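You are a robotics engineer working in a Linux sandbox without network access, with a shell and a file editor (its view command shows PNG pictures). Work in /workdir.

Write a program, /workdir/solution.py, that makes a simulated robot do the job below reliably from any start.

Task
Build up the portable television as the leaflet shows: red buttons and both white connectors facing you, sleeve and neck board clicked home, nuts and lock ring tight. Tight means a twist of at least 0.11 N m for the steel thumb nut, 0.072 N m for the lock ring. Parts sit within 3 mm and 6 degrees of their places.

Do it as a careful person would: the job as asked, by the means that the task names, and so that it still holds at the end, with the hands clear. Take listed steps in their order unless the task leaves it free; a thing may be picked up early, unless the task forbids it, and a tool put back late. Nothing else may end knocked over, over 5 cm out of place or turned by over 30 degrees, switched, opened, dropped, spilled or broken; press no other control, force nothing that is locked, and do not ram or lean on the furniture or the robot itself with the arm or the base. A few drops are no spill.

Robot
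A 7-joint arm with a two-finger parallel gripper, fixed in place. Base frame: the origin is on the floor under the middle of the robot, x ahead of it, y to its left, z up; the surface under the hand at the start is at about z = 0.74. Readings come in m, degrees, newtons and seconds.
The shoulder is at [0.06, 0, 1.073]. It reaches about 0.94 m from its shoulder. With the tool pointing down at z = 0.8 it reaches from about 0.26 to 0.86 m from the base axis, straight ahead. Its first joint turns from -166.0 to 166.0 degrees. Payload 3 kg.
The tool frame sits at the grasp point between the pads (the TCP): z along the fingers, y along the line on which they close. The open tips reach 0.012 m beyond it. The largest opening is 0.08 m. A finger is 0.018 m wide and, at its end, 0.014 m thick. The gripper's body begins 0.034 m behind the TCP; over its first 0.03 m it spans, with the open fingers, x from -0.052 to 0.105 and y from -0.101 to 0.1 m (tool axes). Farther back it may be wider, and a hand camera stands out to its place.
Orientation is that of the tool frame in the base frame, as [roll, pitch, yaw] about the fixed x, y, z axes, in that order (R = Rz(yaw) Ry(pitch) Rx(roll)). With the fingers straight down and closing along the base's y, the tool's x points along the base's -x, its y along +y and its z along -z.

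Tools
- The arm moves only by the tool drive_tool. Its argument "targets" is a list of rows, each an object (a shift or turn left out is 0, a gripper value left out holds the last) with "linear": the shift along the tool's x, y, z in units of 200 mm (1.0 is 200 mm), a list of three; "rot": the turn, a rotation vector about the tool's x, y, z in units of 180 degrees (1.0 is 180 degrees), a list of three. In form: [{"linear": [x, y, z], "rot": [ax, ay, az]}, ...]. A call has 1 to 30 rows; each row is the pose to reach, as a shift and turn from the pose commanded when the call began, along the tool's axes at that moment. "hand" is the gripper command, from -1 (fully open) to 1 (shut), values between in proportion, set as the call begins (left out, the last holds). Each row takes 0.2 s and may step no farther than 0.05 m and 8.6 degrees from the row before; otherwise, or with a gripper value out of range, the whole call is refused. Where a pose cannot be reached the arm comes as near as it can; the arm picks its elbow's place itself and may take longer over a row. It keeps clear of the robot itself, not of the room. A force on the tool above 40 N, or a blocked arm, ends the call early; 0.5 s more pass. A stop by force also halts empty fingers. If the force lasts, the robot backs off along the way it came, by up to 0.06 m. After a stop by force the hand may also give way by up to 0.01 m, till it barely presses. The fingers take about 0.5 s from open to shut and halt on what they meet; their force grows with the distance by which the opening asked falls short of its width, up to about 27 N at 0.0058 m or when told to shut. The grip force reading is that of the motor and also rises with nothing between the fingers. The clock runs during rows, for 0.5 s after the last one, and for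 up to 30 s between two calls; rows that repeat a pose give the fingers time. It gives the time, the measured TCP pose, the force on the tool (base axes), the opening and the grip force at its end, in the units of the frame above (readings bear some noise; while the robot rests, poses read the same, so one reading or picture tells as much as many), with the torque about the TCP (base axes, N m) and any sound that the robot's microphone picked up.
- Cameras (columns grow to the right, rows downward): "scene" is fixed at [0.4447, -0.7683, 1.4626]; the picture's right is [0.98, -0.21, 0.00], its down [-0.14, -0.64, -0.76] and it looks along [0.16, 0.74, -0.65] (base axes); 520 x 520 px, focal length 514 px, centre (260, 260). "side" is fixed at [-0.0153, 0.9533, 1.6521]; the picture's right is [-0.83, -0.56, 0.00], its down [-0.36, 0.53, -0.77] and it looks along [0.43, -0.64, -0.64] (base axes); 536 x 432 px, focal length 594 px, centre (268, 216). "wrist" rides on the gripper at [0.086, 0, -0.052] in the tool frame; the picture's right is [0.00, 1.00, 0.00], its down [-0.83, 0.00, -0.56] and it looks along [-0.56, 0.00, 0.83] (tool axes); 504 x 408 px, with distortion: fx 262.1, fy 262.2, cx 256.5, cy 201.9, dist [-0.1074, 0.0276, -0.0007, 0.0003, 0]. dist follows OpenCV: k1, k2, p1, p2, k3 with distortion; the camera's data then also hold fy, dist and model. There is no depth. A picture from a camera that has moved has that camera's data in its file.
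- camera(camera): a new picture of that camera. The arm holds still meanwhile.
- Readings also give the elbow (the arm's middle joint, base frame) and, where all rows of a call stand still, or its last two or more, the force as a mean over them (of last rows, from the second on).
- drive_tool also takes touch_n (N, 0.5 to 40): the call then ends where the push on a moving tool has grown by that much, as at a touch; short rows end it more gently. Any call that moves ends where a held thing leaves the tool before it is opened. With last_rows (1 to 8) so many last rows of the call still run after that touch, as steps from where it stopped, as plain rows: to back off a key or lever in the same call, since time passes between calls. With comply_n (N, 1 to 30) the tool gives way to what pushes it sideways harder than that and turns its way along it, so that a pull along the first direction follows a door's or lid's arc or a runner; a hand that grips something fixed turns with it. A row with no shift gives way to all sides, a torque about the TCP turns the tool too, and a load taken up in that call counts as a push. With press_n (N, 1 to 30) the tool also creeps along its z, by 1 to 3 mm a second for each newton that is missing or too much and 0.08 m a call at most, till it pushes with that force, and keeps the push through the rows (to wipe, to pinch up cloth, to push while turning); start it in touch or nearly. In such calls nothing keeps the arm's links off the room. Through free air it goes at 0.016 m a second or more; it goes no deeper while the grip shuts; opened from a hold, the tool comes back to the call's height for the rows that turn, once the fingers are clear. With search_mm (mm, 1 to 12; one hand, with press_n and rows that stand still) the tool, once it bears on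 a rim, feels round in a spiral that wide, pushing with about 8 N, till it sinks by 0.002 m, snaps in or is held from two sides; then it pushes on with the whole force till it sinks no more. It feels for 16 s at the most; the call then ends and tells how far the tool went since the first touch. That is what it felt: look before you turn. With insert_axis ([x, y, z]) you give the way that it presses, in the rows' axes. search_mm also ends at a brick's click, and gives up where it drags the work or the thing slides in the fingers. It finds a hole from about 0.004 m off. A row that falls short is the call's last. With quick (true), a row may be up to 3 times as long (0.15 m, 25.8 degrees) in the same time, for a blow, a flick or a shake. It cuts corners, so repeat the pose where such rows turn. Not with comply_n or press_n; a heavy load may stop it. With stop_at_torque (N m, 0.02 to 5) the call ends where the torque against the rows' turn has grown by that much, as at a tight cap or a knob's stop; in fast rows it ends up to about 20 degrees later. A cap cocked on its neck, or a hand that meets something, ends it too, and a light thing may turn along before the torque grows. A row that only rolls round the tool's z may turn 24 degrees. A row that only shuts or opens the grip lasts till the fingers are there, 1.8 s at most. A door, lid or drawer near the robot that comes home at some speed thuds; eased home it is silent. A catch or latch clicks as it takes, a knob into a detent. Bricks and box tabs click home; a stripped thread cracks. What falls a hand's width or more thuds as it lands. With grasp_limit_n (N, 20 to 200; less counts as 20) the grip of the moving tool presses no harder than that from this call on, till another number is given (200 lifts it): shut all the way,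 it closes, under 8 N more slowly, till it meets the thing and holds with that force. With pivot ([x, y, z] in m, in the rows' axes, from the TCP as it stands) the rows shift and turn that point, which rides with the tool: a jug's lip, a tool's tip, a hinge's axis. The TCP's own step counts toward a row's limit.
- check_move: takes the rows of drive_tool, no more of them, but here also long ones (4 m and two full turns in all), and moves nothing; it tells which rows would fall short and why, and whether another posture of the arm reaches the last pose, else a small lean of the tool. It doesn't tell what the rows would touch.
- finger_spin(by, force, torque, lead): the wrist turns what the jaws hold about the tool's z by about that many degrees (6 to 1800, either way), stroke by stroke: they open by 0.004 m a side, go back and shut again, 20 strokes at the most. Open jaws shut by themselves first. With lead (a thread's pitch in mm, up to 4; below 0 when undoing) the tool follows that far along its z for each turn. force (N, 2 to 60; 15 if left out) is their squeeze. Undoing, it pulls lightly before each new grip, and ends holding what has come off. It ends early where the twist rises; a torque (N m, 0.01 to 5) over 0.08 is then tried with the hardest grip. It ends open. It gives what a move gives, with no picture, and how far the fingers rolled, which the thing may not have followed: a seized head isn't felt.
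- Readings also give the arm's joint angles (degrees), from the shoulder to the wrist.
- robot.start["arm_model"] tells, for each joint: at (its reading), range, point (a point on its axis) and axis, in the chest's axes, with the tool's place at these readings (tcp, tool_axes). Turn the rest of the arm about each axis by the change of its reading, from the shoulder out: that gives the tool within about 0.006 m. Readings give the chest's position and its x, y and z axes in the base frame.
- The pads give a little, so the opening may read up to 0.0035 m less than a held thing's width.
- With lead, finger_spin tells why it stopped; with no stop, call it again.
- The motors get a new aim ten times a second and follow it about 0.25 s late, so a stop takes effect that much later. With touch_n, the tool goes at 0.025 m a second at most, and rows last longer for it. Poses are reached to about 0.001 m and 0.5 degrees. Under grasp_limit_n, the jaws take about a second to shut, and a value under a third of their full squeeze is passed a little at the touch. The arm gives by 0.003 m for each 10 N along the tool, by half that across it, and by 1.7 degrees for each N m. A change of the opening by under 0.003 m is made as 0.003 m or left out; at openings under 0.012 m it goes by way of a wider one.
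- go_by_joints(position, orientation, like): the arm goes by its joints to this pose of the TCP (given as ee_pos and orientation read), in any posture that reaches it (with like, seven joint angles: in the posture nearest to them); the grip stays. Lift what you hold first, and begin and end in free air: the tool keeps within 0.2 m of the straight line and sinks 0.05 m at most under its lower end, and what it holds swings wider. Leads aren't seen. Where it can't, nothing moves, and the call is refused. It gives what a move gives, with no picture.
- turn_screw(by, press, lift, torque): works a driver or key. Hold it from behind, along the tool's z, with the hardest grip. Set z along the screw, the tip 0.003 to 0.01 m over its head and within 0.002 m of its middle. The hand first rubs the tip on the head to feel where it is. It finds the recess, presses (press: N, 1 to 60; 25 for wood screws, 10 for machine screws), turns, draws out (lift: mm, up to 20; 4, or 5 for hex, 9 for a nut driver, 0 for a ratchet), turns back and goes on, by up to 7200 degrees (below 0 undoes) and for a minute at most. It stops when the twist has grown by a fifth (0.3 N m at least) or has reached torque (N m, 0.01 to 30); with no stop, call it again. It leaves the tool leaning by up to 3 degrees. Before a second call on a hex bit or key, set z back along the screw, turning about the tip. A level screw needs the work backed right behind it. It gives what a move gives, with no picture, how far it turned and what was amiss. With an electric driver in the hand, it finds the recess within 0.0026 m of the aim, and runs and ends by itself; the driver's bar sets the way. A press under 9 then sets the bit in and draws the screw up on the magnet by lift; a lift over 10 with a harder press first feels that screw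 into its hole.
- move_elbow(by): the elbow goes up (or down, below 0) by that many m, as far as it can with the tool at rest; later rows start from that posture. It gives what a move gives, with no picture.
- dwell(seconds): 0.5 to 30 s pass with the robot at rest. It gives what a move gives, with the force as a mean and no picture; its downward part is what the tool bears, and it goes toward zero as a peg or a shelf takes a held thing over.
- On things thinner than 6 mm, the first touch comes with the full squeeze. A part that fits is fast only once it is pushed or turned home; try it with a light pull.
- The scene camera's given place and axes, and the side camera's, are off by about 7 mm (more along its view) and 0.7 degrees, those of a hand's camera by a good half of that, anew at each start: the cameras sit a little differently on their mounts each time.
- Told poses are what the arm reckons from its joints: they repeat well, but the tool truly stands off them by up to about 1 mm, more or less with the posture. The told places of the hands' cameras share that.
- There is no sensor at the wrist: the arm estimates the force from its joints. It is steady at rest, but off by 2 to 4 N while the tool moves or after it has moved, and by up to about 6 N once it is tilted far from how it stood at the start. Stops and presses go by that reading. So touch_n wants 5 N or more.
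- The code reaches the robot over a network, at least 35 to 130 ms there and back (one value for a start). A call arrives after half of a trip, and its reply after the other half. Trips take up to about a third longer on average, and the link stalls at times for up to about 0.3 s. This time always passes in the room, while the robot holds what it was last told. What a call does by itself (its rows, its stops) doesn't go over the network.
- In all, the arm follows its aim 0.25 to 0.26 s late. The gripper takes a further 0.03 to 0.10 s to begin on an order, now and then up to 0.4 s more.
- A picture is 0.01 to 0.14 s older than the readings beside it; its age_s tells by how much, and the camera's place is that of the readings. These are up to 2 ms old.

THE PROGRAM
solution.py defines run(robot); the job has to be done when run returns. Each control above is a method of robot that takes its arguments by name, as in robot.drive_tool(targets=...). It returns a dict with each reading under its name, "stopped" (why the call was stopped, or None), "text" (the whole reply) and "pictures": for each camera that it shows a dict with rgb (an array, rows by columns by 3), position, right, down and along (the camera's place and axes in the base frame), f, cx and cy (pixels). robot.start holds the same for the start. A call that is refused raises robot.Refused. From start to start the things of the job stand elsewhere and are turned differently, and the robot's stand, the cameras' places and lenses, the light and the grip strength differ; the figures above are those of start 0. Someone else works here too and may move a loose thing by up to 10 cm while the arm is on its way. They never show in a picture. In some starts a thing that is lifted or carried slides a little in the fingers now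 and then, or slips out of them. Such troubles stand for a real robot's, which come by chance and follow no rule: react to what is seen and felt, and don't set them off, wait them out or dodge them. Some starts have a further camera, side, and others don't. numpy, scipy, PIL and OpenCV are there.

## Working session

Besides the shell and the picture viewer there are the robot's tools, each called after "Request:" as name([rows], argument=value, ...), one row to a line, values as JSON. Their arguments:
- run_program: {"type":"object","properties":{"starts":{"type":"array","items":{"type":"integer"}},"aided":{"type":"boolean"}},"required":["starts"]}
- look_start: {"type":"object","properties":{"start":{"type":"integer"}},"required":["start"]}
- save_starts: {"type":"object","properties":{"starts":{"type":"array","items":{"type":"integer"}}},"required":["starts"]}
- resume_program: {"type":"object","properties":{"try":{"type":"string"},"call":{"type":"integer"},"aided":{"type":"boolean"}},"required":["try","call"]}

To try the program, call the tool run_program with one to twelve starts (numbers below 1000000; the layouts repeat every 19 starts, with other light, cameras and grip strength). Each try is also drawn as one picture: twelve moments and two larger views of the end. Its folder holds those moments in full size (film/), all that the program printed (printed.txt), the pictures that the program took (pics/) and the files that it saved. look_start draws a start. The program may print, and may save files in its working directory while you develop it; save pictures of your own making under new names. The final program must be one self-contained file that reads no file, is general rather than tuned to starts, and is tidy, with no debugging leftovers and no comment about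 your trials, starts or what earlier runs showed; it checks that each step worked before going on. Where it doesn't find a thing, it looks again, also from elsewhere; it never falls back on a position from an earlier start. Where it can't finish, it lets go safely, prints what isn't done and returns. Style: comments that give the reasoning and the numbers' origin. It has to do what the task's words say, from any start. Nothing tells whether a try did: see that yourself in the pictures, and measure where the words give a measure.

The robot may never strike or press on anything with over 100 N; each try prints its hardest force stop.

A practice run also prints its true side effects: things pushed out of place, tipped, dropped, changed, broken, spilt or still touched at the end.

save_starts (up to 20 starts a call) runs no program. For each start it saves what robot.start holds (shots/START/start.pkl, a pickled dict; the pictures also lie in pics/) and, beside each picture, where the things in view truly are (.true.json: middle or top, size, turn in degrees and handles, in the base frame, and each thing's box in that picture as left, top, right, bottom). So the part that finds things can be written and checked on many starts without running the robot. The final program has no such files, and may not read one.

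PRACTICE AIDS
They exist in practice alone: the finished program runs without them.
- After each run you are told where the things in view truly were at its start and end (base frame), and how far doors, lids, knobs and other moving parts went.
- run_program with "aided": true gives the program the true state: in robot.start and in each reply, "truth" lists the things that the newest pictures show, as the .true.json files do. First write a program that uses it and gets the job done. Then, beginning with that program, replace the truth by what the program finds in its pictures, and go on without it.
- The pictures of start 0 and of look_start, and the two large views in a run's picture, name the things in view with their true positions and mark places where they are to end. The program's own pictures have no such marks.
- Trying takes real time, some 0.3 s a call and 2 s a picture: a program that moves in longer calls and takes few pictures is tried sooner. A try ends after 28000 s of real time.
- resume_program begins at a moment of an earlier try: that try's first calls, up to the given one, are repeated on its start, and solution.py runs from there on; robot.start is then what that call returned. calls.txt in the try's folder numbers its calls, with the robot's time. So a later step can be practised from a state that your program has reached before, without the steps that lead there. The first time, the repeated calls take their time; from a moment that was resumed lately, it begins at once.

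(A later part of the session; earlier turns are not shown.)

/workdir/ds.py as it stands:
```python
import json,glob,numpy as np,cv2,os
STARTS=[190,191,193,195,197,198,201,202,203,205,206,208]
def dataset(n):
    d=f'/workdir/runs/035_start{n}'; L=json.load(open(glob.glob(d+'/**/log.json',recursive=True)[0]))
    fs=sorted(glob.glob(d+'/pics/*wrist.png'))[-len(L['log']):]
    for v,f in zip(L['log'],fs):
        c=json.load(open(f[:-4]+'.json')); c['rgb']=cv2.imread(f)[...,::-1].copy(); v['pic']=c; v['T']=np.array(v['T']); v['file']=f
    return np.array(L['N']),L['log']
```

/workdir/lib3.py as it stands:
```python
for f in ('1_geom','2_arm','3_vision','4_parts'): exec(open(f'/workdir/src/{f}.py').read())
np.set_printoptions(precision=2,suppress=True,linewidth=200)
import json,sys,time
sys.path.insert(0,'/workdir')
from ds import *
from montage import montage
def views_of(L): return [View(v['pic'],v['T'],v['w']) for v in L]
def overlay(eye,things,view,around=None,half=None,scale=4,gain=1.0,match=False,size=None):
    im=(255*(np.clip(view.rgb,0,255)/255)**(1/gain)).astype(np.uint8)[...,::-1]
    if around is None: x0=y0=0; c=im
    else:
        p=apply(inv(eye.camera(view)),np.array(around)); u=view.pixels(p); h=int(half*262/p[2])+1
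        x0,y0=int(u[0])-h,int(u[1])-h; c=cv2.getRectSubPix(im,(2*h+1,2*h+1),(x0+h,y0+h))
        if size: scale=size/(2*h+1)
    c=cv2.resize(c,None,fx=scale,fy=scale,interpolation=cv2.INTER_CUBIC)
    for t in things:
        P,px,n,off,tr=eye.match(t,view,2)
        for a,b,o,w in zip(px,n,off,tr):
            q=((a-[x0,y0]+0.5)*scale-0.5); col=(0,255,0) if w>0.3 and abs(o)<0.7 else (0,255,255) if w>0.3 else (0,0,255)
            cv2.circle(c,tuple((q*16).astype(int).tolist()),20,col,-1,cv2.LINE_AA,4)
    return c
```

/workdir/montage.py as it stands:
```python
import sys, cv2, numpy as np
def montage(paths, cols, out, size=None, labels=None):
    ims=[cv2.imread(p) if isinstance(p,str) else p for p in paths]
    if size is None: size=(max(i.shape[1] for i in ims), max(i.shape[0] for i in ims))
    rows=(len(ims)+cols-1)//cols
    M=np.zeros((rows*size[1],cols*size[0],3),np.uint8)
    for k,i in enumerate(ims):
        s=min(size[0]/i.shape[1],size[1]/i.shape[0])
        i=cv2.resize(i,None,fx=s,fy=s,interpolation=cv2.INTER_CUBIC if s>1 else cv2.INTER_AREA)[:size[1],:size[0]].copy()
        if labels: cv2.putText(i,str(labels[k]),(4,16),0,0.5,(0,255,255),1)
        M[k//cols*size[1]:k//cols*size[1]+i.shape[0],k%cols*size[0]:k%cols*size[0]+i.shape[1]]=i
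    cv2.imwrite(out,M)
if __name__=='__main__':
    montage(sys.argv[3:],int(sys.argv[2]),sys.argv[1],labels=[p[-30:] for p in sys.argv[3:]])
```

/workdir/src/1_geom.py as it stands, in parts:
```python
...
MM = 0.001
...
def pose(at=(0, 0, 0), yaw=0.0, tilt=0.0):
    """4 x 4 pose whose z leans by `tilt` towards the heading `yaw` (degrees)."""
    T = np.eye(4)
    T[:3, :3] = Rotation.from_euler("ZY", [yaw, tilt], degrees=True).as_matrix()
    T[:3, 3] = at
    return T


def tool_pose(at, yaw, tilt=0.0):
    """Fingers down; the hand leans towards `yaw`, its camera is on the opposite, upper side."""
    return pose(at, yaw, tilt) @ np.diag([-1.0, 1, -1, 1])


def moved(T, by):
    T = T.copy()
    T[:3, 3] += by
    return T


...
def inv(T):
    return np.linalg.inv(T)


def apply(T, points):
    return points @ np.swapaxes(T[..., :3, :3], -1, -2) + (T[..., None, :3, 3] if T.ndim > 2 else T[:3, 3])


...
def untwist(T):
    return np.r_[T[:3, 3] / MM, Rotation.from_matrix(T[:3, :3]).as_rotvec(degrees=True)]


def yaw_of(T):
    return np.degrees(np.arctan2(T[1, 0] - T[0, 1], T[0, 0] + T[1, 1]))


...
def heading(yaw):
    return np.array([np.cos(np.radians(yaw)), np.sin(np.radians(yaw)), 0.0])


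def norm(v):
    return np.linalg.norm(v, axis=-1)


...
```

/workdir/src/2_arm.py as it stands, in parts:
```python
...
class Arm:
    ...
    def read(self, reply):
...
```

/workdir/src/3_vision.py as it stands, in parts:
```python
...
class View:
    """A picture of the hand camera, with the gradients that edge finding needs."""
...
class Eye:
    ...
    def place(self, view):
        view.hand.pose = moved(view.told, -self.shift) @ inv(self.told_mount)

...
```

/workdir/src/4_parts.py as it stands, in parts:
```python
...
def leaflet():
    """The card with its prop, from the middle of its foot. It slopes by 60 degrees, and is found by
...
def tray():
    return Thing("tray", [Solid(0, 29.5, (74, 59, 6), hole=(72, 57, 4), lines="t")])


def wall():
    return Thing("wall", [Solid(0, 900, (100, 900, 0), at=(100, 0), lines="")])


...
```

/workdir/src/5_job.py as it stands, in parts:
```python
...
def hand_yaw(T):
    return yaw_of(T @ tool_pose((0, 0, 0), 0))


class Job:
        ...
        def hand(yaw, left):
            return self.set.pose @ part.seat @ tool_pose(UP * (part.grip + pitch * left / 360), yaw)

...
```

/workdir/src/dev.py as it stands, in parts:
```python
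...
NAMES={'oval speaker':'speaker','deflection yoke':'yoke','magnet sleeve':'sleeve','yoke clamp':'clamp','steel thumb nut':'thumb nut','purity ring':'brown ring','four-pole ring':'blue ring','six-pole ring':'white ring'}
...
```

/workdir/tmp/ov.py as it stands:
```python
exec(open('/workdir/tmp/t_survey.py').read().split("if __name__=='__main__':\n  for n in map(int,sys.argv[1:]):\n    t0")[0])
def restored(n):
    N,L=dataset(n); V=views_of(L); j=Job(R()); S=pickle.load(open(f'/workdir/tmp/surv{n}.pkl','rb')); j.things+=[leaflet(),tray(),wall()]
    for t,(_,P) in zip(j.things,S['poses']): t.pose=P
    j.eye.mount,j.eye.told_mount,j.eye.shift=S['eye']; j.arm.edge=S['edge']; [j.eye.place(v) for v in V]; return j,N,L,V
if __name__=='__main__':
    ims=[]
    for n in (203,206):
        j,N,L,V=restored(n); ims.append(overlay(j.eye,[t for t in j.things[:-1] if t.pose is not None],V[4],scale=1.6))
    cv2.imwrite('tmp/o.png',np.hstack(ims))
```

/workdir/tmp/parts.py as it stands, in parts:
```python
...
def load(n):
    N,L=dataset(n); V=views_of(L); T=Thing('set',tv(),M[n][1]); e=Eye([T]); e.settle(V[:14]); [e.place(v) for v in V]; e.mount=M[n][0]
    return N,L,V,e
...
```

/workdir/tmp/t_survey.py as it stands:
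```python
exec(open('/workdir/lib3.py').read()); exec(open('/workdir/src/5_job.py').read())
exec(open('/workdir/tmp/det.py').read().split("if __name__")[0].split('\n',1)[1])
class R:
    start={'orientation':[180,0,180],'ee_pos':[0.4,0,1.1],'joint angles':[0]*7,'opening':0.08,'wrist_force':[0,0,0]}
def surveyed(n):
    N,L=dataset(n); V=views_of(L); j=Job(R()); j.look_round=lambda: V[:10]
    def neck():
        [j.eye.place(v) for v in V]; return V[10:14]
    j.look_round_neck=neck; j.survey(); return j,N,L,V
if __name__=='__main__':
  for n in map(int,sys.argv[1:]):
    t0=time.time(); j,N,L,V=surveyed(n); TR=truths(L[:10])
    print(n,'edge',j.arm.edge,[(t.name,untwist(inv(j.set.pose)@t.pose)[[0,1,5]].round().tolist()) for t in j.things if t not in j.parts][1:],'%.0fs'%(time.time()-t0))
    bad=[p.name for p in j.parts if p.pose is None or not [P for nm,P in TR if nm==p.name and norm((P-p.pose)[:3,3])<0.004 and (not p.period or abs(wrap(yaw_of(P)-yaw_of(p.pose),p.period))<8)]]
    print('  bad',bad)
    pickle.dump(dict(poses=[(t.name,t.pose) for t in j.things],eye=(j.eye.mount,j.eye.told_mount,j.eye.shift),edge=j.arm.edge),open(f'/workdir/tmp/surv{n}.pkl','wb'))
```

```bash
cd /workdir; f=$(find runs/036_start952 -name log.txt); echo $f; cut -c1-170 $f | grep -v "> grip\|> pick\|> lower\|> bring\|> check\|> click" | sed 's/  */ /g; s/\[ /[/g'
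```

```text
runs/036_start952/log.txt
[0 p0 0s] > survey
[30 p10 35s] fit television 10 0.43 [1.5 -1.1 0. 0. 0. 0.1] 
[30 p10 35s] fit peg board 10 0.63 [1.9 0.5 0. 0. 0. 0.1] 
[30 p10 35s] fit leaflet 10 0.51 [0.7 -5.9 0. 0. 0. -0.1] 
[30 p10 35s] fit tray 10 0.63 [-0.1 -0.5 0. 0. 0. 0.2] 
[43 p14 51s] fit television 14 0.46 [-0.1 -0.1 0. 0. 0. 0. ] 
[43 p14 51s] find degaussing loop 14 0.79 [533.5 209. 740. 34.3] 
[43 p14 51s] find speaker 14 0.42 [934.4 37.5 740. 73.5] 
[43 p14 51s] find neck board 14 0.47 [816.1 -21.9 740. 133.9] 
[43 p14 51s] find yoke 14 0.56 [759.7 195.5 740. 136. ] 
[43 p14 51s] find white ring 14 0.59 [555.8 -409.2 760. -0. ] 
[43 p14 51s] find white ring 14 0.55 [635.9 -479.2 760. 0. ] 
[43 p14 51s] find blue ring 14 0.51 [635.7 -339.1 760. 0.1] 
[43 p14 51s] find blue ring 14 0.47 [555.8 -479.4 760. 0.1] 
[43 p14 51s] find brown ring 14 0.41 [555.9 -339.3 760. 0.1] 
[43 p14 51s] find brown ring 14 0.39 [635.5 -409.1 760. -0.8] 
[43 p14 51s] find lock ring 14 0.52 [675.6 -539.1 740. 0. ] 
[43 p14 51s] find sleeve 14 0.58 [465.4 -340.5 740. 0. ] 
[43 p14 51s] find clamp 14 0.43 [782.5 -418.7 740. 128.3] 
[43 p14 51s] find thumb nut 14 0.40 [785.9 -217. 740. 0. ] 
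[43 p14 51s] find thumb nut 14 0.39 [745. 112.9 740. 0. ] 
[43 p14 51s] > mount button board
[47 p15 87s] find button board 1 0.18 [2.3 -0.2 0. 0.3] true [-3.4 -0.5 0. ] yaw -0 tilt [1]
[50 p15 91s] < grip w 59.2 F [1.3 -2.1 0.4] yaw 0 tilt 0 foot [92.3 -290.5 8. ]
[56 p16 99s] fit button board 1 0.51 [2.1 0.2 0. -0. -0. 0.5] true [-3.2 -0.7 0.2] yaw -0 tilt [2]
[58 p16 102s] * drive_tool ["stopped in row 9: the force on the tool changed by as much as was asked; the commanded pose now lies on the row's line, as far along as 
[61 p16 105s] * drive_tool ["stopped in row 3: the force on the tool changed by as much as was asked; the commanded pose now lies on the row's line, as far along as 
[64 p16 108s] * drive_tool ["stopped in row 3: the force on the tool changed by as much as was asked; the commanded pose now lies on the row's line, as far along as 
[67 p16 111s] * drive_tool ["stopped in row 5: the force on the tool changed by as much as was asked; the commanded pose now lies on the row's line, as far along as 
[70 p16 114s] * drive_tool ["stopped in row 4: the force on the tool changed by as much as was asked; the commanded pose now lies on the row's line, as far along as 
[73 p16 117s] * drive_tool ["stopped in row 5: the force on the tool changed by as much as was asked; the commanded pose now lies on the row's line, as far along as 
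[76 p16 120s] * drive_tool ["stopped in row 2: the force on the tool changed by as much as was asked; the commanded pose now lies on the row's line, as far along as 
[79 p16 123s] * drive_tool ["stopped in row 4: the force on the tool changed by as much as was asked; the commanded pose now lies on the row's line, as far along as 
[82 p16 125s] * drive_tool ["stopped in row 3: the force on the tool changed by as much as was asked; the commanded pose now lies on the row's line, as far along as 
[85 p16 128s] * drive_tool ["stopped in row 5: the force on the tool changed by as much as was asked; the commanded pose now lies on the row's line, as far along as 
[88 p16 131s] * drive_tool ["stopped in row 3: the force on the tool changed by as much as was asked; the commanded pose now lies on the row's line, as far along as 
[91 p16 134s] * drive_tool ["stopped in row 6: the force on the tool changed by as much as was asked; the commanded pose now lies on the row's line, as far along as 
[94 p16 137s] * drive_tool ["stopped in row 3: the force on the tool changed by as much as was asked; the commanded pose now lies on the row's line, as far along as 
[95 p16 138s] !! lower it does not go down to its seat
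[95 p16 138s] < lower w 59.2 F [-4.7 -2. -1. ] yaw 0 tilt 0 foot [-91.3 0.4 18.1]
[95 p16 138s] !! mount it does not go down to its seat
[97 p16 140s] > mount speaker
[102 p17 149s] find speaker 1 0.00 [0. 11.3 0. -9.3] true [82.2 -40.8 0. ] yaw 7 tilt [0]
[102 p17 149s] !! pick it is not where it was
[102 p17 149s] !! mount it is not where it was
[104 p17 151s] > mount thumb nut
[108 p18 157s] find thumb nut 1 0.64 [-0. 0.1 0. 0. ] true [-0. -1. 0.] yaw 0 tilt [0]
[111 p18 160s] < grip w 17.2 F [0.5 0.5 0.1] yaw 45 tilt 0 foot [120. 192. 0.]
[117 p19 170s] fit thumb nut 1 0.42 [-0.1 0. 0. 0. -0. 0. ] true [-1. 0.1 -0.6] yaw 0 tilt [0]
[119 p19 172s] * drive_tool ["stopped in row 3: the force on the tool changed by as much as was asked; the commanded pose now lies on the row's line, as far along as
[119 p19 172s] < lower w 16.6 F [0.6 0.4 -0.2] yaw 120 tilt 0 foot [-50.6 -144.9 19. ]
[119 p19 172s] > screw thumb nut
[221 p19 467s] !! screw it does not get tight
[221 p19 467s] !! mount it does not get tight
[223 p19 468s] > mount thumb nut
[227 p20 473s] find thumb nut 1 0.71 [0.1 0. 0. 0. ] true [-1. -1. 0.] yaw 0 tilt [0]
[230 p20 477s] < grip w 16.8 F [-0.3 1.3 0.7] yaw 30 tilt 0 foot [160.4 -138.2 0. ]
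[238 p21 487s] fit thumb nut 1 0.46 [0.3 0.1 0. 0. 0. -0. ] true [-1. 0.6 -0.8] yaw 0 tilt [0]
[240 p21 489s] * drive_tool ["stopped in row 3: the force on the tool changed by as much as was asked; the commanded pose now lies on the row's line, as far along as
[240 p21 489s] < lower w 16.8 F [-0.8 -1. 0. ] yaw 120 tilt 0 foot [49.9 -145.4 19.5]
[240 p21 489s] > screw thumb nut
[320 p21 608s] * finger_spin ['stopped: the twist at the wrist rose to the torque asked for'] [675.7 -223.9 772. ] [0.8 -0.5 0.6]
[323 p22 610s] fit thumb nut 1 0.70 [0.1 0.2 1.2 0.2 0.4 -0. ] true [-0.6 -0.8 0.3] yaw 0 tilt [0]
[323 p22 610s] > mount degaussing loop
[329 p23 620s] find degaussing loop 1 0.27 [-4.4 12.7 0. -0.7] true [3.5 -13.2 -2. ] yaw 0 tilt [0]
[331 p23 622s] * drive_tool ['stopped in row 1: the force on the tool passed its limit at 40 N (the readings are from after the stop); the commanded pose is now the 
[339 p24 632s] find degaussing loop 1 0.03 [-13.9 11.7 0. 22.3] true [207.6 218.5 -2. ] yaw -63 tilt [0]
[339 p24 632s] !! mount it is not where it was
[341 p24 634s] > mount yoke
[345 p25 638s] find yoke 1 0.56 [0.2 0. 0. -21.6] true [-0.8 -0.1 0. ] yaw 22 tilt [0]
[349 p26 642s] find yoke 1 0.58 [0.2 -0.2 0. 1.5] true [-0.9 0.1 0. ] yaw 20 tilt [0]
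[352 p26 645s] < grip w 30.4 F [1. -0.5 -0.4] yaw 41 tilt 0 foot [134.8 274.8 0. ]
[358 p27 652s] fit yoke 1 0.48 [1. 0.3 0. -0. -0. -1.2] true [-0.4 0. -1. ] yaw 23 tilt [0]
[361 p27 664s] < lower w 29.8 F [0.9 -1.2 -2.4] yaw -76 tilt 0 foot [0.8 0.3 144.4]
[365 p28 666s] fit yoke 1 0.46 [0.7 -0.3 -0.2 -0.3 0.1 0.4] true [0.6 0.1 0.4] yaw 26 tilt [0]
[365 p28 666s] > mount clamp
[369 p29 673s] find clamp 1 0.65 [-2. -0.8 0. 2.8] true [0.3 1.6 0. ] yaw -0 tilt [0]
[372 p29 677s] < grip w 34.8 F [2.1 -1. 2.8] yaw 11 tilt 20 foot [158.4 -340.9 0. ]
[374 p29 679s] > put_down clamp
[384 p30 694s] find clamp 1 0.71 [-0. 1.8 -0. -0.1] true [0.2 -0.9 0. ] yaw 0 tilt [0]
[387 p30 698s] < grip w 34.8 F [2.1 -1.3 -0.5] yaw 45 tilt 0 foot [-223.9 -120. -0. ]
[393 p31 704s] fit clamp 1 0.52 [-0.3 -0.2 -0. -0. -0. -0.4] true [0.2 -0.9 -0.3] yaw -0 tilt [0]
[395 p31 710s] < lower w 34.8 F [0.8 -0.2 -1.1] yaw 120 tilt 0 foot [-0.2 0.3 184.4]
[399 p32 713s] fit clamp 1 0.31 [-0.2 0.5 -0.5 -1.1 0.5 -0.3] true [0.7 0.1 0. ] yaw -1 tilt [0]
[399 p32 713s] > mount sleeve
[404 p33 718s] find sleeve 1 0.59 [0.5 0.5 0. 0. ] true [-0.9 -1. 0. ] yaw 0 tilt [0]
[407 p33 722s] < grip w 27.6 F [-0.6 -2.3 -0.8] yaw 45 tilt 0 foot [-160. -260.6 0. ]
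[413 p34 728s] fit sleeve 1 0.49 [0. 0.1 0. -0. 0. -0. ] true [-1.8 -0.3 -0.4] yaw 0 tilt [0]
[415 p34 734s] * drive_tool ["stopped in row 21: the force on the tool changed by as much as was asked; the commanded pose now lies on the row's line, as far along a
[418 p34 737s] * drive_tool ["stopped in row 3: the force on the tool changed by as much as was asked; the commanded pose now lies on the row's line, as far along as
[421 p34 742s] * drive_tool ['heard: snap', "stopped in row 15: the force on the tool changed by as much as was asked; the commanded pose now lies on the row's line,
[421 p34 742s] < lower w 27.6 F [0.2 0. 1.3] yaw 120 tilt 0 foot [-0.5 0.8 174.4]
[421 p34 742s] < click w 27.6 F [0.2 0. 1.3] yaw 120 tilt 0 foot [-0.5 0.8 174.4]
[425 p35 745s] fit sleeve 1 0.53 [0.1 0.1 0.5 -0.7 -0.5 0. ] true [-0.4 -0.9 0. ] yaw 0 tilt [0]
[425 p35 745s] > mount brown ring
[429 p36 750s] find brown ring 1 0.64 [0.4 0. 0. 1.2] true [-0.9 -0.9 0. ] yaw -0 tilt [0]
[432 p36 754s] < grip w 39.4 F [0.5 -0.4 -1.2] yaw 30 tilt 0 foot [10. -330. 20.]
[438 p37 760s] fit brown ring 1 0.49 [-0.2 -0. 0. -0. 0. -0.2] true [-0.4 -0.7 -0.3] yaw -0 tilt [0]
[440 p37 766s] < lower w 39.4 F [0.5 -0.3 -0.1] yaw 30 tilt 0 foot [-0.4 -0.3 192.6]
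[444 p38 769s] fit brown ring 1 0.45 [-0. 0.1 0.4 0.2 -0. 0.2] true [-0.4 -0.9 0.5] yaw -0 tilt [0]
[444 p38 769s] > mount brown ring
[449 p39 774s] find brown ring 1 0.64 [0.3 0. 0. 0.2] true [-1.2 -0.8 0. ] yaw -0 tilt [0]
[452 p39 777s] < grip w 39.4 F [-0.2 0.3 -1. ] yaw 30 tilt 0 foot [-69.6 -260. 20. ]
[458 p40 783s] fit brown ring 1 0.47 [-0.2 0.1 -0. -0. -0. -0.1] true [-0.7 -1.1 -0.3] yaw -0 tilt [0]
[460 p40 789s] < lower w 39.4 F [1.6 0.6 -0.2] yaw 30 tilt 0 foot [0.1 0.3 192.2]
[464 p41 792s] fit brown ring 1 0.51 [-0.1 0.5 0.1 -0.3 0.2 -1.4] true [-0.4 -0.9 -2.5] yaw -0 tilt [0]
[464 p41 792s] > mount blue ring
[469 p42 797s] find blue ring 1 0.27 [0.4 0.2 0. 0. ] true [-1.2 -0.8 0. ] yaw -0 tilt [0]
[472 p42 801s] < grip w 39.4 F [0.9 -0.5 0.8] yaw 30 tilt 0 foot [-69.8 -400. 20. ]
[478 p43 806s] fit blue ring 1 0.38 [0.2 0. 0. -0. 0. -0. ] true [-0.4 -1.3 0.1] yaw 11 tilt [0]
[480 p43 812s] < lower w 38.0 F [0.9 0.6 -0.4] yaw 30 tilt 0 foot [0.4 0.1 192. ]
[484 p44 815s] fit blue ring 1 0.44 [0.2 0. 0.2 0.1 0.2 4.6] true [-0.4 -0.9 0.5] yaw 7 tilt [0]
[484 p44 815s] > mount blue ring
[489 p45 820s] find blue ring 1 0.25 [0.1 -0.1 0. 0.1] true [-0.7 -0.8 0. ] yaw -0 tilt [0]
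[492 p45 824s] < grip w 39.4 F [0. -1.2 0.1] yaw 30 tilt 0 foot [9.9 -260.1 20. ]
[498 p46 830s] fit blue ring 1 0.46 [-0.4 0. -0. -0. -0. -0.1] true [-0.6 -1. 0.3] yaw -0 tilt [0]
[500 p46 836s] < lower w 39.4 F [0.9 1. -0.1] yaw 30 tilt 0 foot [-0.5 0. 192.7]
[504 p47 839s] fit blue ring 1 0.53 [-0.3 0.3 0.2 -0.4 -0. 0.7] true [-0.4 0.1 0.5] yaw -0 tilt [0]
[504 p47 839s] > mount white ring
[509 p48 844s] find white ring 1 0.66 [0. 0.2 0. 0.1] true [-1. -1. 0.] yaw -0 tilt [0]
[512 p48 849s] < grip w 39.2 F [0.4 -0.1 0.5] yaw 30 tilt 0 foot [9.9 -399.9 20. ]
[518 p49 854s] fit white ring 1 0.49 [-0. 0. 0. -0. 0. -0.9] true [-0.3 -1.3 0.2] yaw -0 tilt [0]
[520 p49 860s] < lower w 39.2 F [0.4 -0.5 1.1] yaw 29 tilt 0 foot [0.5 0.2 192.2]
[524 p50 863s] fit white ring 1 0.53 [-0.1 -0.3 0.1 0.8 -0.6 -1. ] true [-0.4 -0.9 -0.5] yaw -0 tilt [0]
[524 p50 863s] > mount white ring
[529 p51 869s] find white ring 1 0.65 [0.4 0.2 0. 0.1] true [-1.2 -0.9 0. ] yaw -0 tilt [0]
[532 p51 874s] < grip w 39.2 F [-0.6 -0.1 -0.2] yaw 30 tilt 0 foot [-69.7 -329.8 20. ]
[538 p52 879s] fit white ring 1 0.36 [0.2 0. 0. 0. 0. 2.1] true [-0.9 -1.4 0.3] yaw 12 tilt [0]
[540 p52 885s] < lower w 38.0 F [-0.6 -0.2 3.5] yaw 32 tilt 0 foot [0.4 -0.1 194.3]
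[544 p53 888s] fit white ring 1 0.48 [0.2 -0.2 -0. -0.3 0.2 1.4] true [-0.4 -0.9 -0.5] yaw 9 tilt [0]
[544 p53 888s] > mount lock ring
[549 p54 895s] find lock ring 1 0.49 [-0.7 1. 0. 0. ] true [0.1 -0.9 0. ] yaw 0 tilt [0]
[552 p54 899s] < grip w 38.0 F [1.5 -0.6 -1.4] yaw 90 tilt 10 foot [48.8 -459. 0. ]
[554 p54 901s] > put_down lock ring
[558 p54 908s] * drive_tool ["stopped in row 5: the force on the tool changed by as much as was asked; the commanded pose now lies on the row's line, as far along as
[564 p55 914s] find lock ring 1 0.44 [0.2 0.6 0. 0. ] true [0.2 -2. 0. ] yaw 0 tilt [0]
[567 p55 917s] < grip w 39.2 F [0.5 0.5 -0.9] yaw 45 tilt 0 foot [-225.3 -320.3 0. ]
[573 p56 923s] fit lock ring 1 0.34 [-0.4 -0. -0. -0. 0. 0. ] true [0.4 -1.8 0.5] yaw 0 tilt [0]
[575 p56 928s] * drive_tool ["stopped in row 19: the force on the tool changed by as much as was asked; the commanded pose now lies on the row's line, as far along a
[575 p56 928s] < lower w 39.2 F [-2.8 1.4 0.7] yaw 120 tilt 0 foot [-0.7 0.9 198.9]
[575 p56 928s] > screw lock ring
[603 p56 983s] * finger_spin ['stopped: the twist at the wrist rose to the torque asked for'] [625.2 -78.9 950.2] [0.1 0.7 -1. ]
[606 p57 985s] fit lock ring 1 0.65 [-0.2 0.1 -0. -0.5 -0.3 0. ] true [-0.4 -0.9 -0.4] yaw 0 tilt [0]
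[606 p57 985s] > mount neck board
[611 p58 993s] find neck board 1 0.61 [-0.5 0.2 0. -0.2] true [-0.3 0.6 0. ] yaw 0 tilt [0]
[614 p58 997s] < grip w 50.8 F [-0.1 -0.1 -0.5] yaw -47 tilt 0 foot [191. 56.4 0. ]
[620 p59 1008s] fit neck board 1 0.58 [0.7 -0. 0. 0. 0. -0.1] true [0.5 -0.9 -0.3] yaw -0 tilt [0]
[622 p59 1011s] * drive_tool ["stopped in row 7: the force on the tool changed by as much as was asked; the commanded pose now lies on the row's line, as far along a
[622 p59 1011s] < lower w 50.8 F [0.7 -1.8 0.4] yaw 180 tilt 0 foot [0.4 -0.2 223.4]
[627 p59 1014s] * drive_tool ['heard: snap'] [624.9 -79.1 976.9] [-6. 0. 17.7]
[627 p59 1014s] < click w 50.8 F [-6. 0. 17.7] yaw 180 tilt 0 foot [0. 0. 222.4]
[631 p60 1018s] fit neck board 1 0.67 [0.4 -0.1 0.3 -0. 0.2 0.1] true [-0.4 -0.9 0. ] yaw -0 tilt [0]
```

```bash
cd /workdir
grep "stopped" runs/036_start952/log.txt | head -13 | sed 's/.*"\]//' | tr '\n' ' ' | sed 's/  */ /g'; echo; grep -v "> grip\|> pick\|> lower\|> bring\|> check\|> click" runs/036_start954/log.txt | tail -n +22 | sed 's/\* drive_tool.*"\]/STOP/; s/  */ /g; s/\[ /[/g' | grep -v "^ *File\|\^\^" | cut -c1-150 | head -48; ls runs/036_start952 | head -30 | tr '\n' ' '; sed -n '196,200p' runs/036_start952/calls.txt | cut -c1-300;  tail -3 runs/036_start954/calls.txt | cut -c1-400
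```

```text
 [535.4 -79.4 792.2] [ 1.2 -0.8 -1.4] [535.4 -79. 792.4] [ 1.6 -0.9 0.8] [535.7 -78.9 793.1] [-0.1 0. -0.1] [535.7 -78.8 791.9] [ 1.9 -1.2 -1.6] [535.3 -79.7 791.9] [-0.2 -0.5 0. ] [535.2 -79.2 790.8] [ 3.3 -0.3 0.6] [536.4 -79.2 793.3] [-0.9 1.6 0.2] [535.5 -78.8 791.8] [ 1.6 -1.2 -1. ] [536.6 -80. 793.9] [ 1. -0.2 -0.8] [535.4 -79.9 791.7] [0.9 0.6 0.1] [536.2 -78.9 793.5] [ 0. -0.9 -0.8] [535.4 -78.7 791.4] [ 3.2 -3.4 0.3] [536.4 -79. 793. ] [-3.9 -0.3 3.3] 
[44 p14 55s] > mount button board
[48 p15 92s] find button board 1 0.17 [2.6 -0.5 0. 0.6] true [-2.6 1. 0. ] yaw -0 tilt [1]
[51 p15 96s] < grip w 59.1 F [0.5 0.9 0.7] yaw 0 tilt 0 foot [92.5 -290.9 8. ]
[57 p16 104s] fit button board 1 0.45 [1.6 -0.1 0. 0. -0. 0.5] true [-2.4 -0.1 -0. ] yaw -1 tilt [2]
[59 p16 108s] STOP [534.9 20. 791.3] [-0.1 0.3 1. ]
[62 p16 111s] STOP [534.4 19.5 790.3] [-0.1 -0.6 2.9]
[65 p16 114s] STOP [534.8 19.9 792.4] [-1.7 0.4 0.1]
[68 p16 117s] STOP [534.7 20.3 791.5] [0.3 0.5 0.4]
[71 p16 120s] STOP [534.7 19.4 790.7] [-0.3 2.3 -0.4]
[74 p16 123s] STOP [534.1 19.1 791.8] [3.4 1.1 -1.4]
[77 p16 126s] STOP [535.5 19.9 793. ] [0.7 1.6 -0.9]
[80 p16 130s] STOP [534.1 20.4 789.9] [1.2 0.5 1.7]
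[83 p16 133s] STOP [535. 19.3 792.1] [-2.4 1.9 -1.1]
[86 p16 136s] STOP [534.4 19.4 791.6] [1.1 0.5 1.1]
[89 p16 139s] STOP [534.7 20.2 792.4] [0. -0.3 0. ]
[92 p16 142s] STOP [534. 19.8 791.6] [3.8 2.7 -0.5]
[95 p16 145s] STOP [535.3 19.7 793. ] [-3.2 1.9 1. ]
[96 p16 146s] !! lower it does not go down to its seat
[96 p16 146s] < lower w 59.1 F [-1.6 0. -2. ] yaw 0 tilt 0 foot [-91.3 -0.1 18.7]
[96 p16 146s] !! mount it does not go down to its seat
[98 p16 148s] > mount speaker
[103 p17 154s] find speaker 1 0.65 [0.3 -0.3 0. 0.1] true [0.5 0.3 0. ] yaw -1 tilt [0]
[106 p17 159s] < grip w 32.2 F [-0.9 1.2 1.8] yaw 30 tilt 0 foot [69.3 299.5 0. ]
[112 p18 169s] fit speaker 1 0.45 [-0.8 -0.4 0. -0. 0. -0.1] true [-0.5 -0.2 0.8] yaw -0 tilt [0]
[114 p18 172s] < lower w 32.2 F [0.5 1.2 0.2] yaw -45 tilt 0 foot [0. -145.7 11.8]
[118 p19 175s] fit speaker 1 0.62 [-0.2 -0.2 0.6 0.4 0.2 -0.1] true [0.2 0.3 0.1] yaw -0 tilt [0]
[118 p19 175s] > mount thumb nut
[123 p20 183s] find thumb nut 1 0.59 [0.2 -0.2 0. 0. ] true [-0. 0.3 0. ] yaw 0 tilt [0]
[126 p20 187s] < grip w 16.6 F [0. 0.5 1.1] yaw -30 tilt 0 foot [148.2 58.7 0. ]
[133 p21 198s] fit thumb nut 1 0.38 [-1.4 0. 0. 0. -0. 0. ] true [-0.1 -0.6 0.1] yaw 0 tilt [0]
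[135 p21 201s] STOP [575.2 -125.6 776.2] [1.7 2.5 -1.5]
[135 p21 201s] < lower w 16.3 F [1.7 2.5 -1.5] yaw 120 tilt 0 foot [-50.4 -144.6 18.5]
[135 p21 201s] > screw thumb nut
[219 p21 346s] * finger_spin ['stopped: the force on the tool passed its limit at 40 N (the readings are from after the stop); the commanded pose is n
Traceback (most recent call last):
calls.txt film film.png log.txt pics printed.txt solution.py state_102.pkl state_221.pkl state_323.pkl state_339.pkl state_365.pkl state_399.pkl state_425.pkl state_43.pkl state_444.pkl state_464.pkl state_484.pkl state_504.pkl state_524.pkl state_544.pkl state_606.pkl state_631.pkl state_95.pkl 196 274.1 s drive_tool
197 275.0 s drive_tool
198 276.6 s drive_tool
199 291.5 s finger_spin
200 292.7 s drive_tool
217 336.6 s finger_spin
218 337.9 s drive_tool
219 345.7 s finger_spin
```

```bash
cd /workdir; cat > rv.py <<'E'
"""look at a run's pictures offline"""
exec(open('/workdir/lib3.py').read()); exec(open('/workdir/src/5_job.py').read())
import pickle,glob,re
class R:
    start={'orientation':[180,0,180],'ee_pos':[0.4,0,1.1],'joint angles':[0]*7,'opening':0.08,'wrist_force':[0,0,0]}
def state(run,call=0):
    fs=sorted(glob.glob(f'/workdir/runs/{run}/state_*.pkl'),key=lambda f:int(re.findall(r'\d+',f)[-1])); f=[fs[0]]+[f for f in fs if int(re.findall(r'\d+',f)[-1])<=call]
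    S=pickle.load(open(f[-1],'rb')); j=Job(R()); j.things+=[leaflet(),tray(),wall()]
    for t,(P,fit) in zip(j.things,S['things']): t.pose,t.fitted=P,fit
    j.eye.mount,j.eye.told_mount,j.eye.shift=S['eye']; j.arm.edge=S['edge']; return j
def pic(run,k,j,w=0.05):
    fs=[f for f in sorted(glob.glob(f'/workdir/runs/{run}/pics/*wrist.png')) if not f.split('/')[-1].startswith('000')]; f=fs[k-1]
    c=json.load(open(f[:-4]+'.json')); c['rgb']=cv2.imread(f)[...,::-1].copy(); v=View(c,np.eye(4),w); j.eye.place(v); return v
E
cat > tmp/v.py <<'E'
exec(open('/workdir/rv.py').read())
run='036_start952'; j=state(run); B=j.parts[0]; Y=j.parts[5]; ims=[]
v=pic(run,15,j,0.0757); ims.append(overlay(j.eye,[B],v,apply(B.pose,np.array([0,0,0.02])),0.05,size=700,gain=1.5))
v=pic(run,16,j,0.059); B.pose=v.hand.pose@inv(tool_pose((0.0023,0,0.0365),0)); ims.append(overlay(j.eye,[B],v,apply(B.pose,np.array([0,0,0.02])),0.05,size=700,gain=1.5))
v=pic(run,25,j,0.046); ims.append(overlay(j.eye,[Y],v,apply(Y.pose,np.array([0,0,0.025])),0.05,size=700))
v=pic(run,27,j,0.03); Y.pose=v.hand.pose@inv(tool_pose((0,0,0.058),-75-23)); ims.append(overlay(j.eye,[Y],v,apply(Y.pose,np.array([0,0,0.025])),0.05,size=700))
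ims=[cv2.resize(i,(700,700)) for i in ims]; cv2.imwrite('tmp/o.png',np.vstack([np.hstack(ims[:2]),np.hstack(ims[2:])]))
E
python3 tmp/v.py
```

```text
(no output)
```

View /workdir/tmp/o.png

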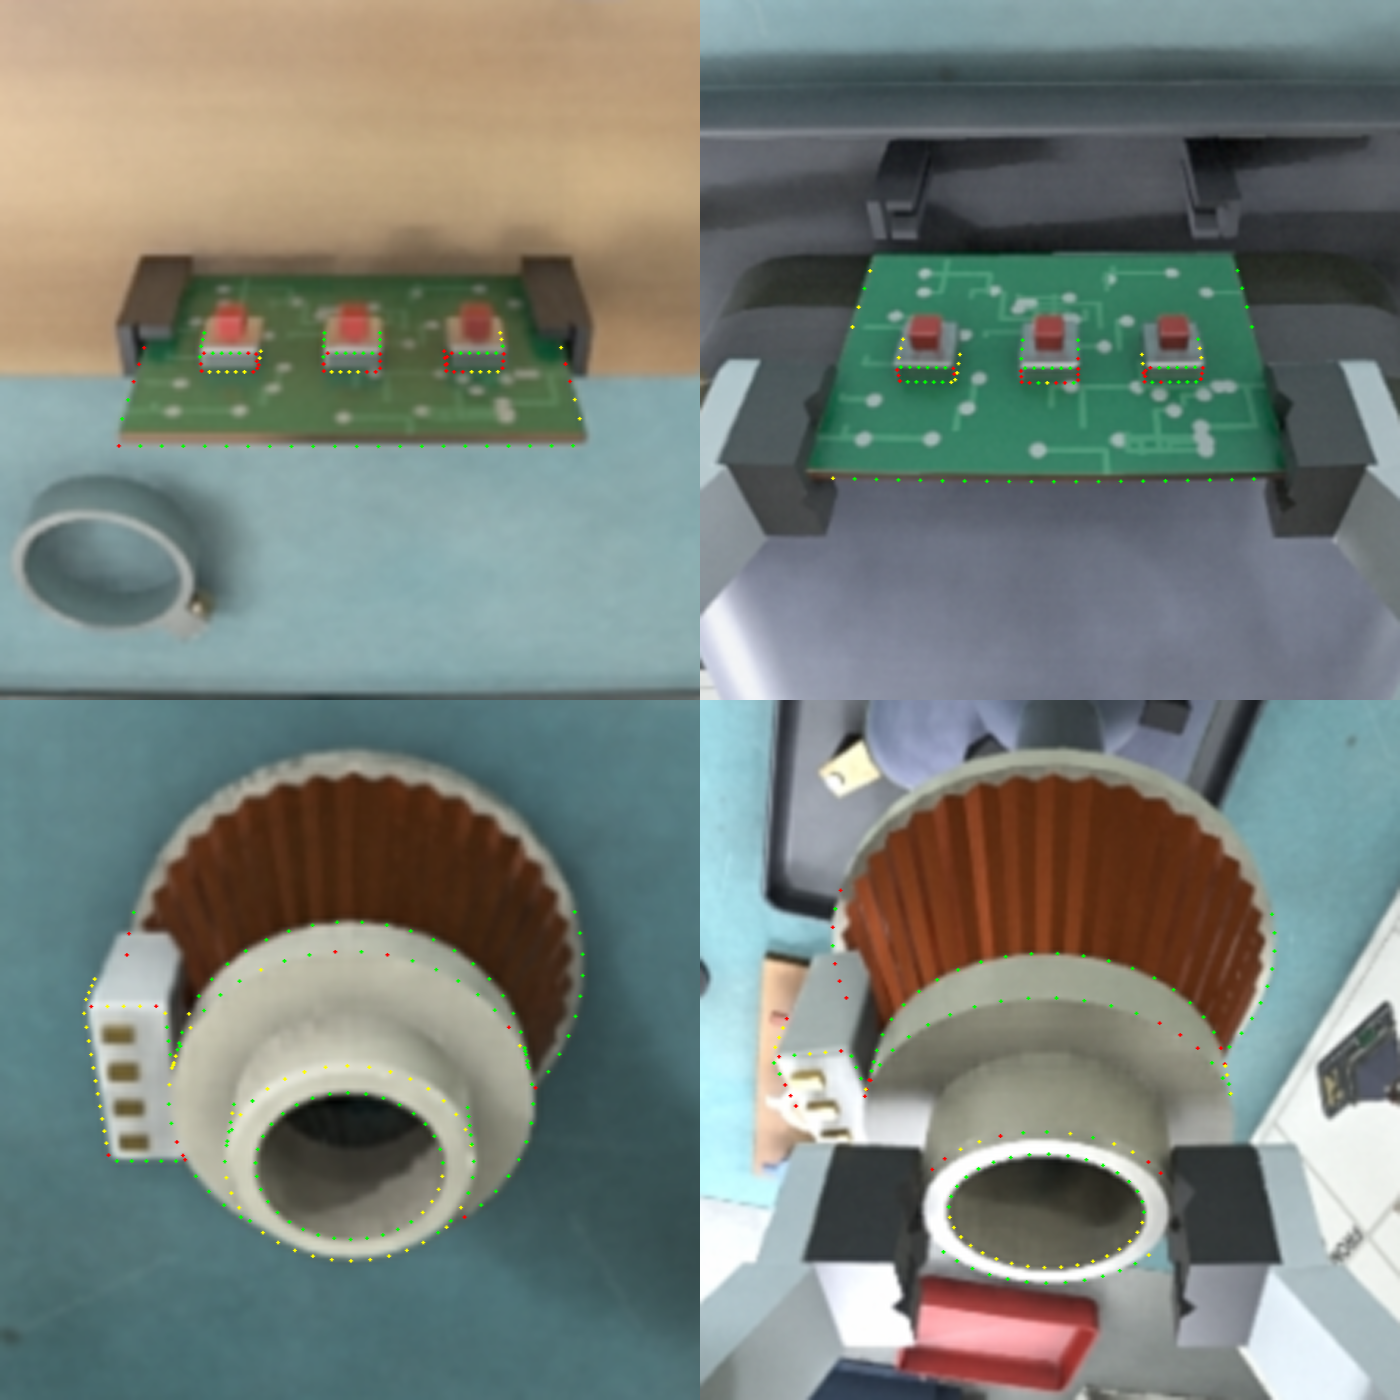

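```bash
cd /workdir; export OMP_NUM_THREADS=1 OPENBLAS_NUM_THREADS=1; cat > tmp/d3.py <<'E'
exec(open('/workdir/tmp/ov.py').read().split("if __name__=='__main__':\n    ims")[0])
rng=np.random.default_rng(0); T={}; Fa={}; D={}
for n in STARTS:
    j,N,L,V=restored(n)
    for l,v in zip(L[18:],V[18:]):
        name=NAMES.get(l['tag'],l['tag']); at=(l['T']@pose((0,0,0.05)))[:3,3]; p=min((p for p in j.parts if p.name==name),key=lambda p:norm(p.pose[:3,3]-at)); P=p.pose
        lee=(3,3,0,0,0,5*bool(p.period)); sp=(5,3,2,1.5)
        s=j.eye.fit(p,[v],lee,sp); Q=p.pose; T.setdefault(name,[]).append(s); D.setdefault(name,[]).append(untwist(inv(pose(yaw=hand_yaw(l['T'])))@pose((Q-P)[:3,3],yaw_of(Q)-yaw_of(P)+hand_yaw(l['T'])))[[0,1,5]])
        for d in (3,6,12,25,50):
            p.pose=moved(Q,heading(rng.uniform(0,360))*d*MM); s=j.eye.fit(p,[v],lee,sp)
            if norm((p.pose-Q)[:3,3])>0.001: Fa.setdefault(name,[]).append((round(s,2),d))
        p.pose=P
for k in T: print('%-12s'%k,'true',np.sort(T[k])[[0,1,2,len(T[k])//2]],'false',sorted(Fa[k])[::-1][:3],'n3',sum(d==3 for _,d in Fa[k]),'d',np.median(D[k],0),np.median(np.abs(D[k]-np.median(D[k],0)),0)*1.48)
E
python3 tmp/d3.py | sed 's/np.float64//g'
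```

```text
button board true [0.3  0.35 0.35 0.4 ] false [((0.33), 3), ((0.26), 6), ((0.24), 6)] n3 1 d [-0.64  0.24 -0.11] [0.57 0.6  0.27]
speaker      true [0.49 0.55 0.55 0.61] false [((0.35), 6), ((0.29), 6), ((0.27), 6)] n3 0 d [ 0.2   0.06 -0.02] [0.35 0.29 0.09]
thumb nut    true [0.52 0.56 0.56 0.62] false [((0.2), 25), ((0.16), 12), ((0.14), 25)] n3 0 d [ 0.24 -0.01  0.  ] [0.49 0.63 0.  ]
yoke         true [0.56 0.59 0.59 0.66] false [((0.29), 6), ((0.27), 6), ((0.25), 6)] n3 0 d [-0.17 -0.02 -0.54] [0.39 0.46 0.45]
clamp        true [0.27 0.36 0.52 0.7 ] false [((0.35), 3), ((0.34), 6), ((0.34), 6)] n3 6 d [ 0.43 -0.15 -0.46] [0.41 0.76 1.52]
sleeve       true [0.41 0.45 0.49 0.55] false [((0.39), 3), ((0.26), 6), ((0.26), 6)] n3 1 d [0.27 0.04 0.  ] [0.34 0.41 0.  ]
brown ring   true [0.38 0.47 0.49 0.54] false [((0.16), 6), ((0.16), 6), ((0.15), 6)] n3 0 d [0.33 0.22 0.77] [0.45 0.46 0.42]
blue ring    true [0.63 0.63 0.65 0.66] false [((0.19), 6), ((0.18), 6), ((0.18), 6)] n3 0 d [ 0.25 -0.08  0.03] [0.36 0.28 0.15]
white ring   true [0.67 0.67 0.68 0.71] false [((0.21), 6), ((0.2), 6), ((0.18), 6)] n3 0 d [ 0.1   0.   -0.07] [0.38 0.47 0.17]
lock ring    true [0.5  0.59 0.61 0.68] false [((0.19), 6), ((0.17), 6), ((0.17), 6)] n3 0 d [ 0.68 -0.18  0.  ] [0.52 0.61 0.  ]
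neck board   true [0.11 0.55 0.56 0.61] false [((0.35), 12), ((0.35), 6), ((0.34), 6)] n3 1 d [-0.29  0.13 -0.3 ] [0.83 0.52 0.13]
```

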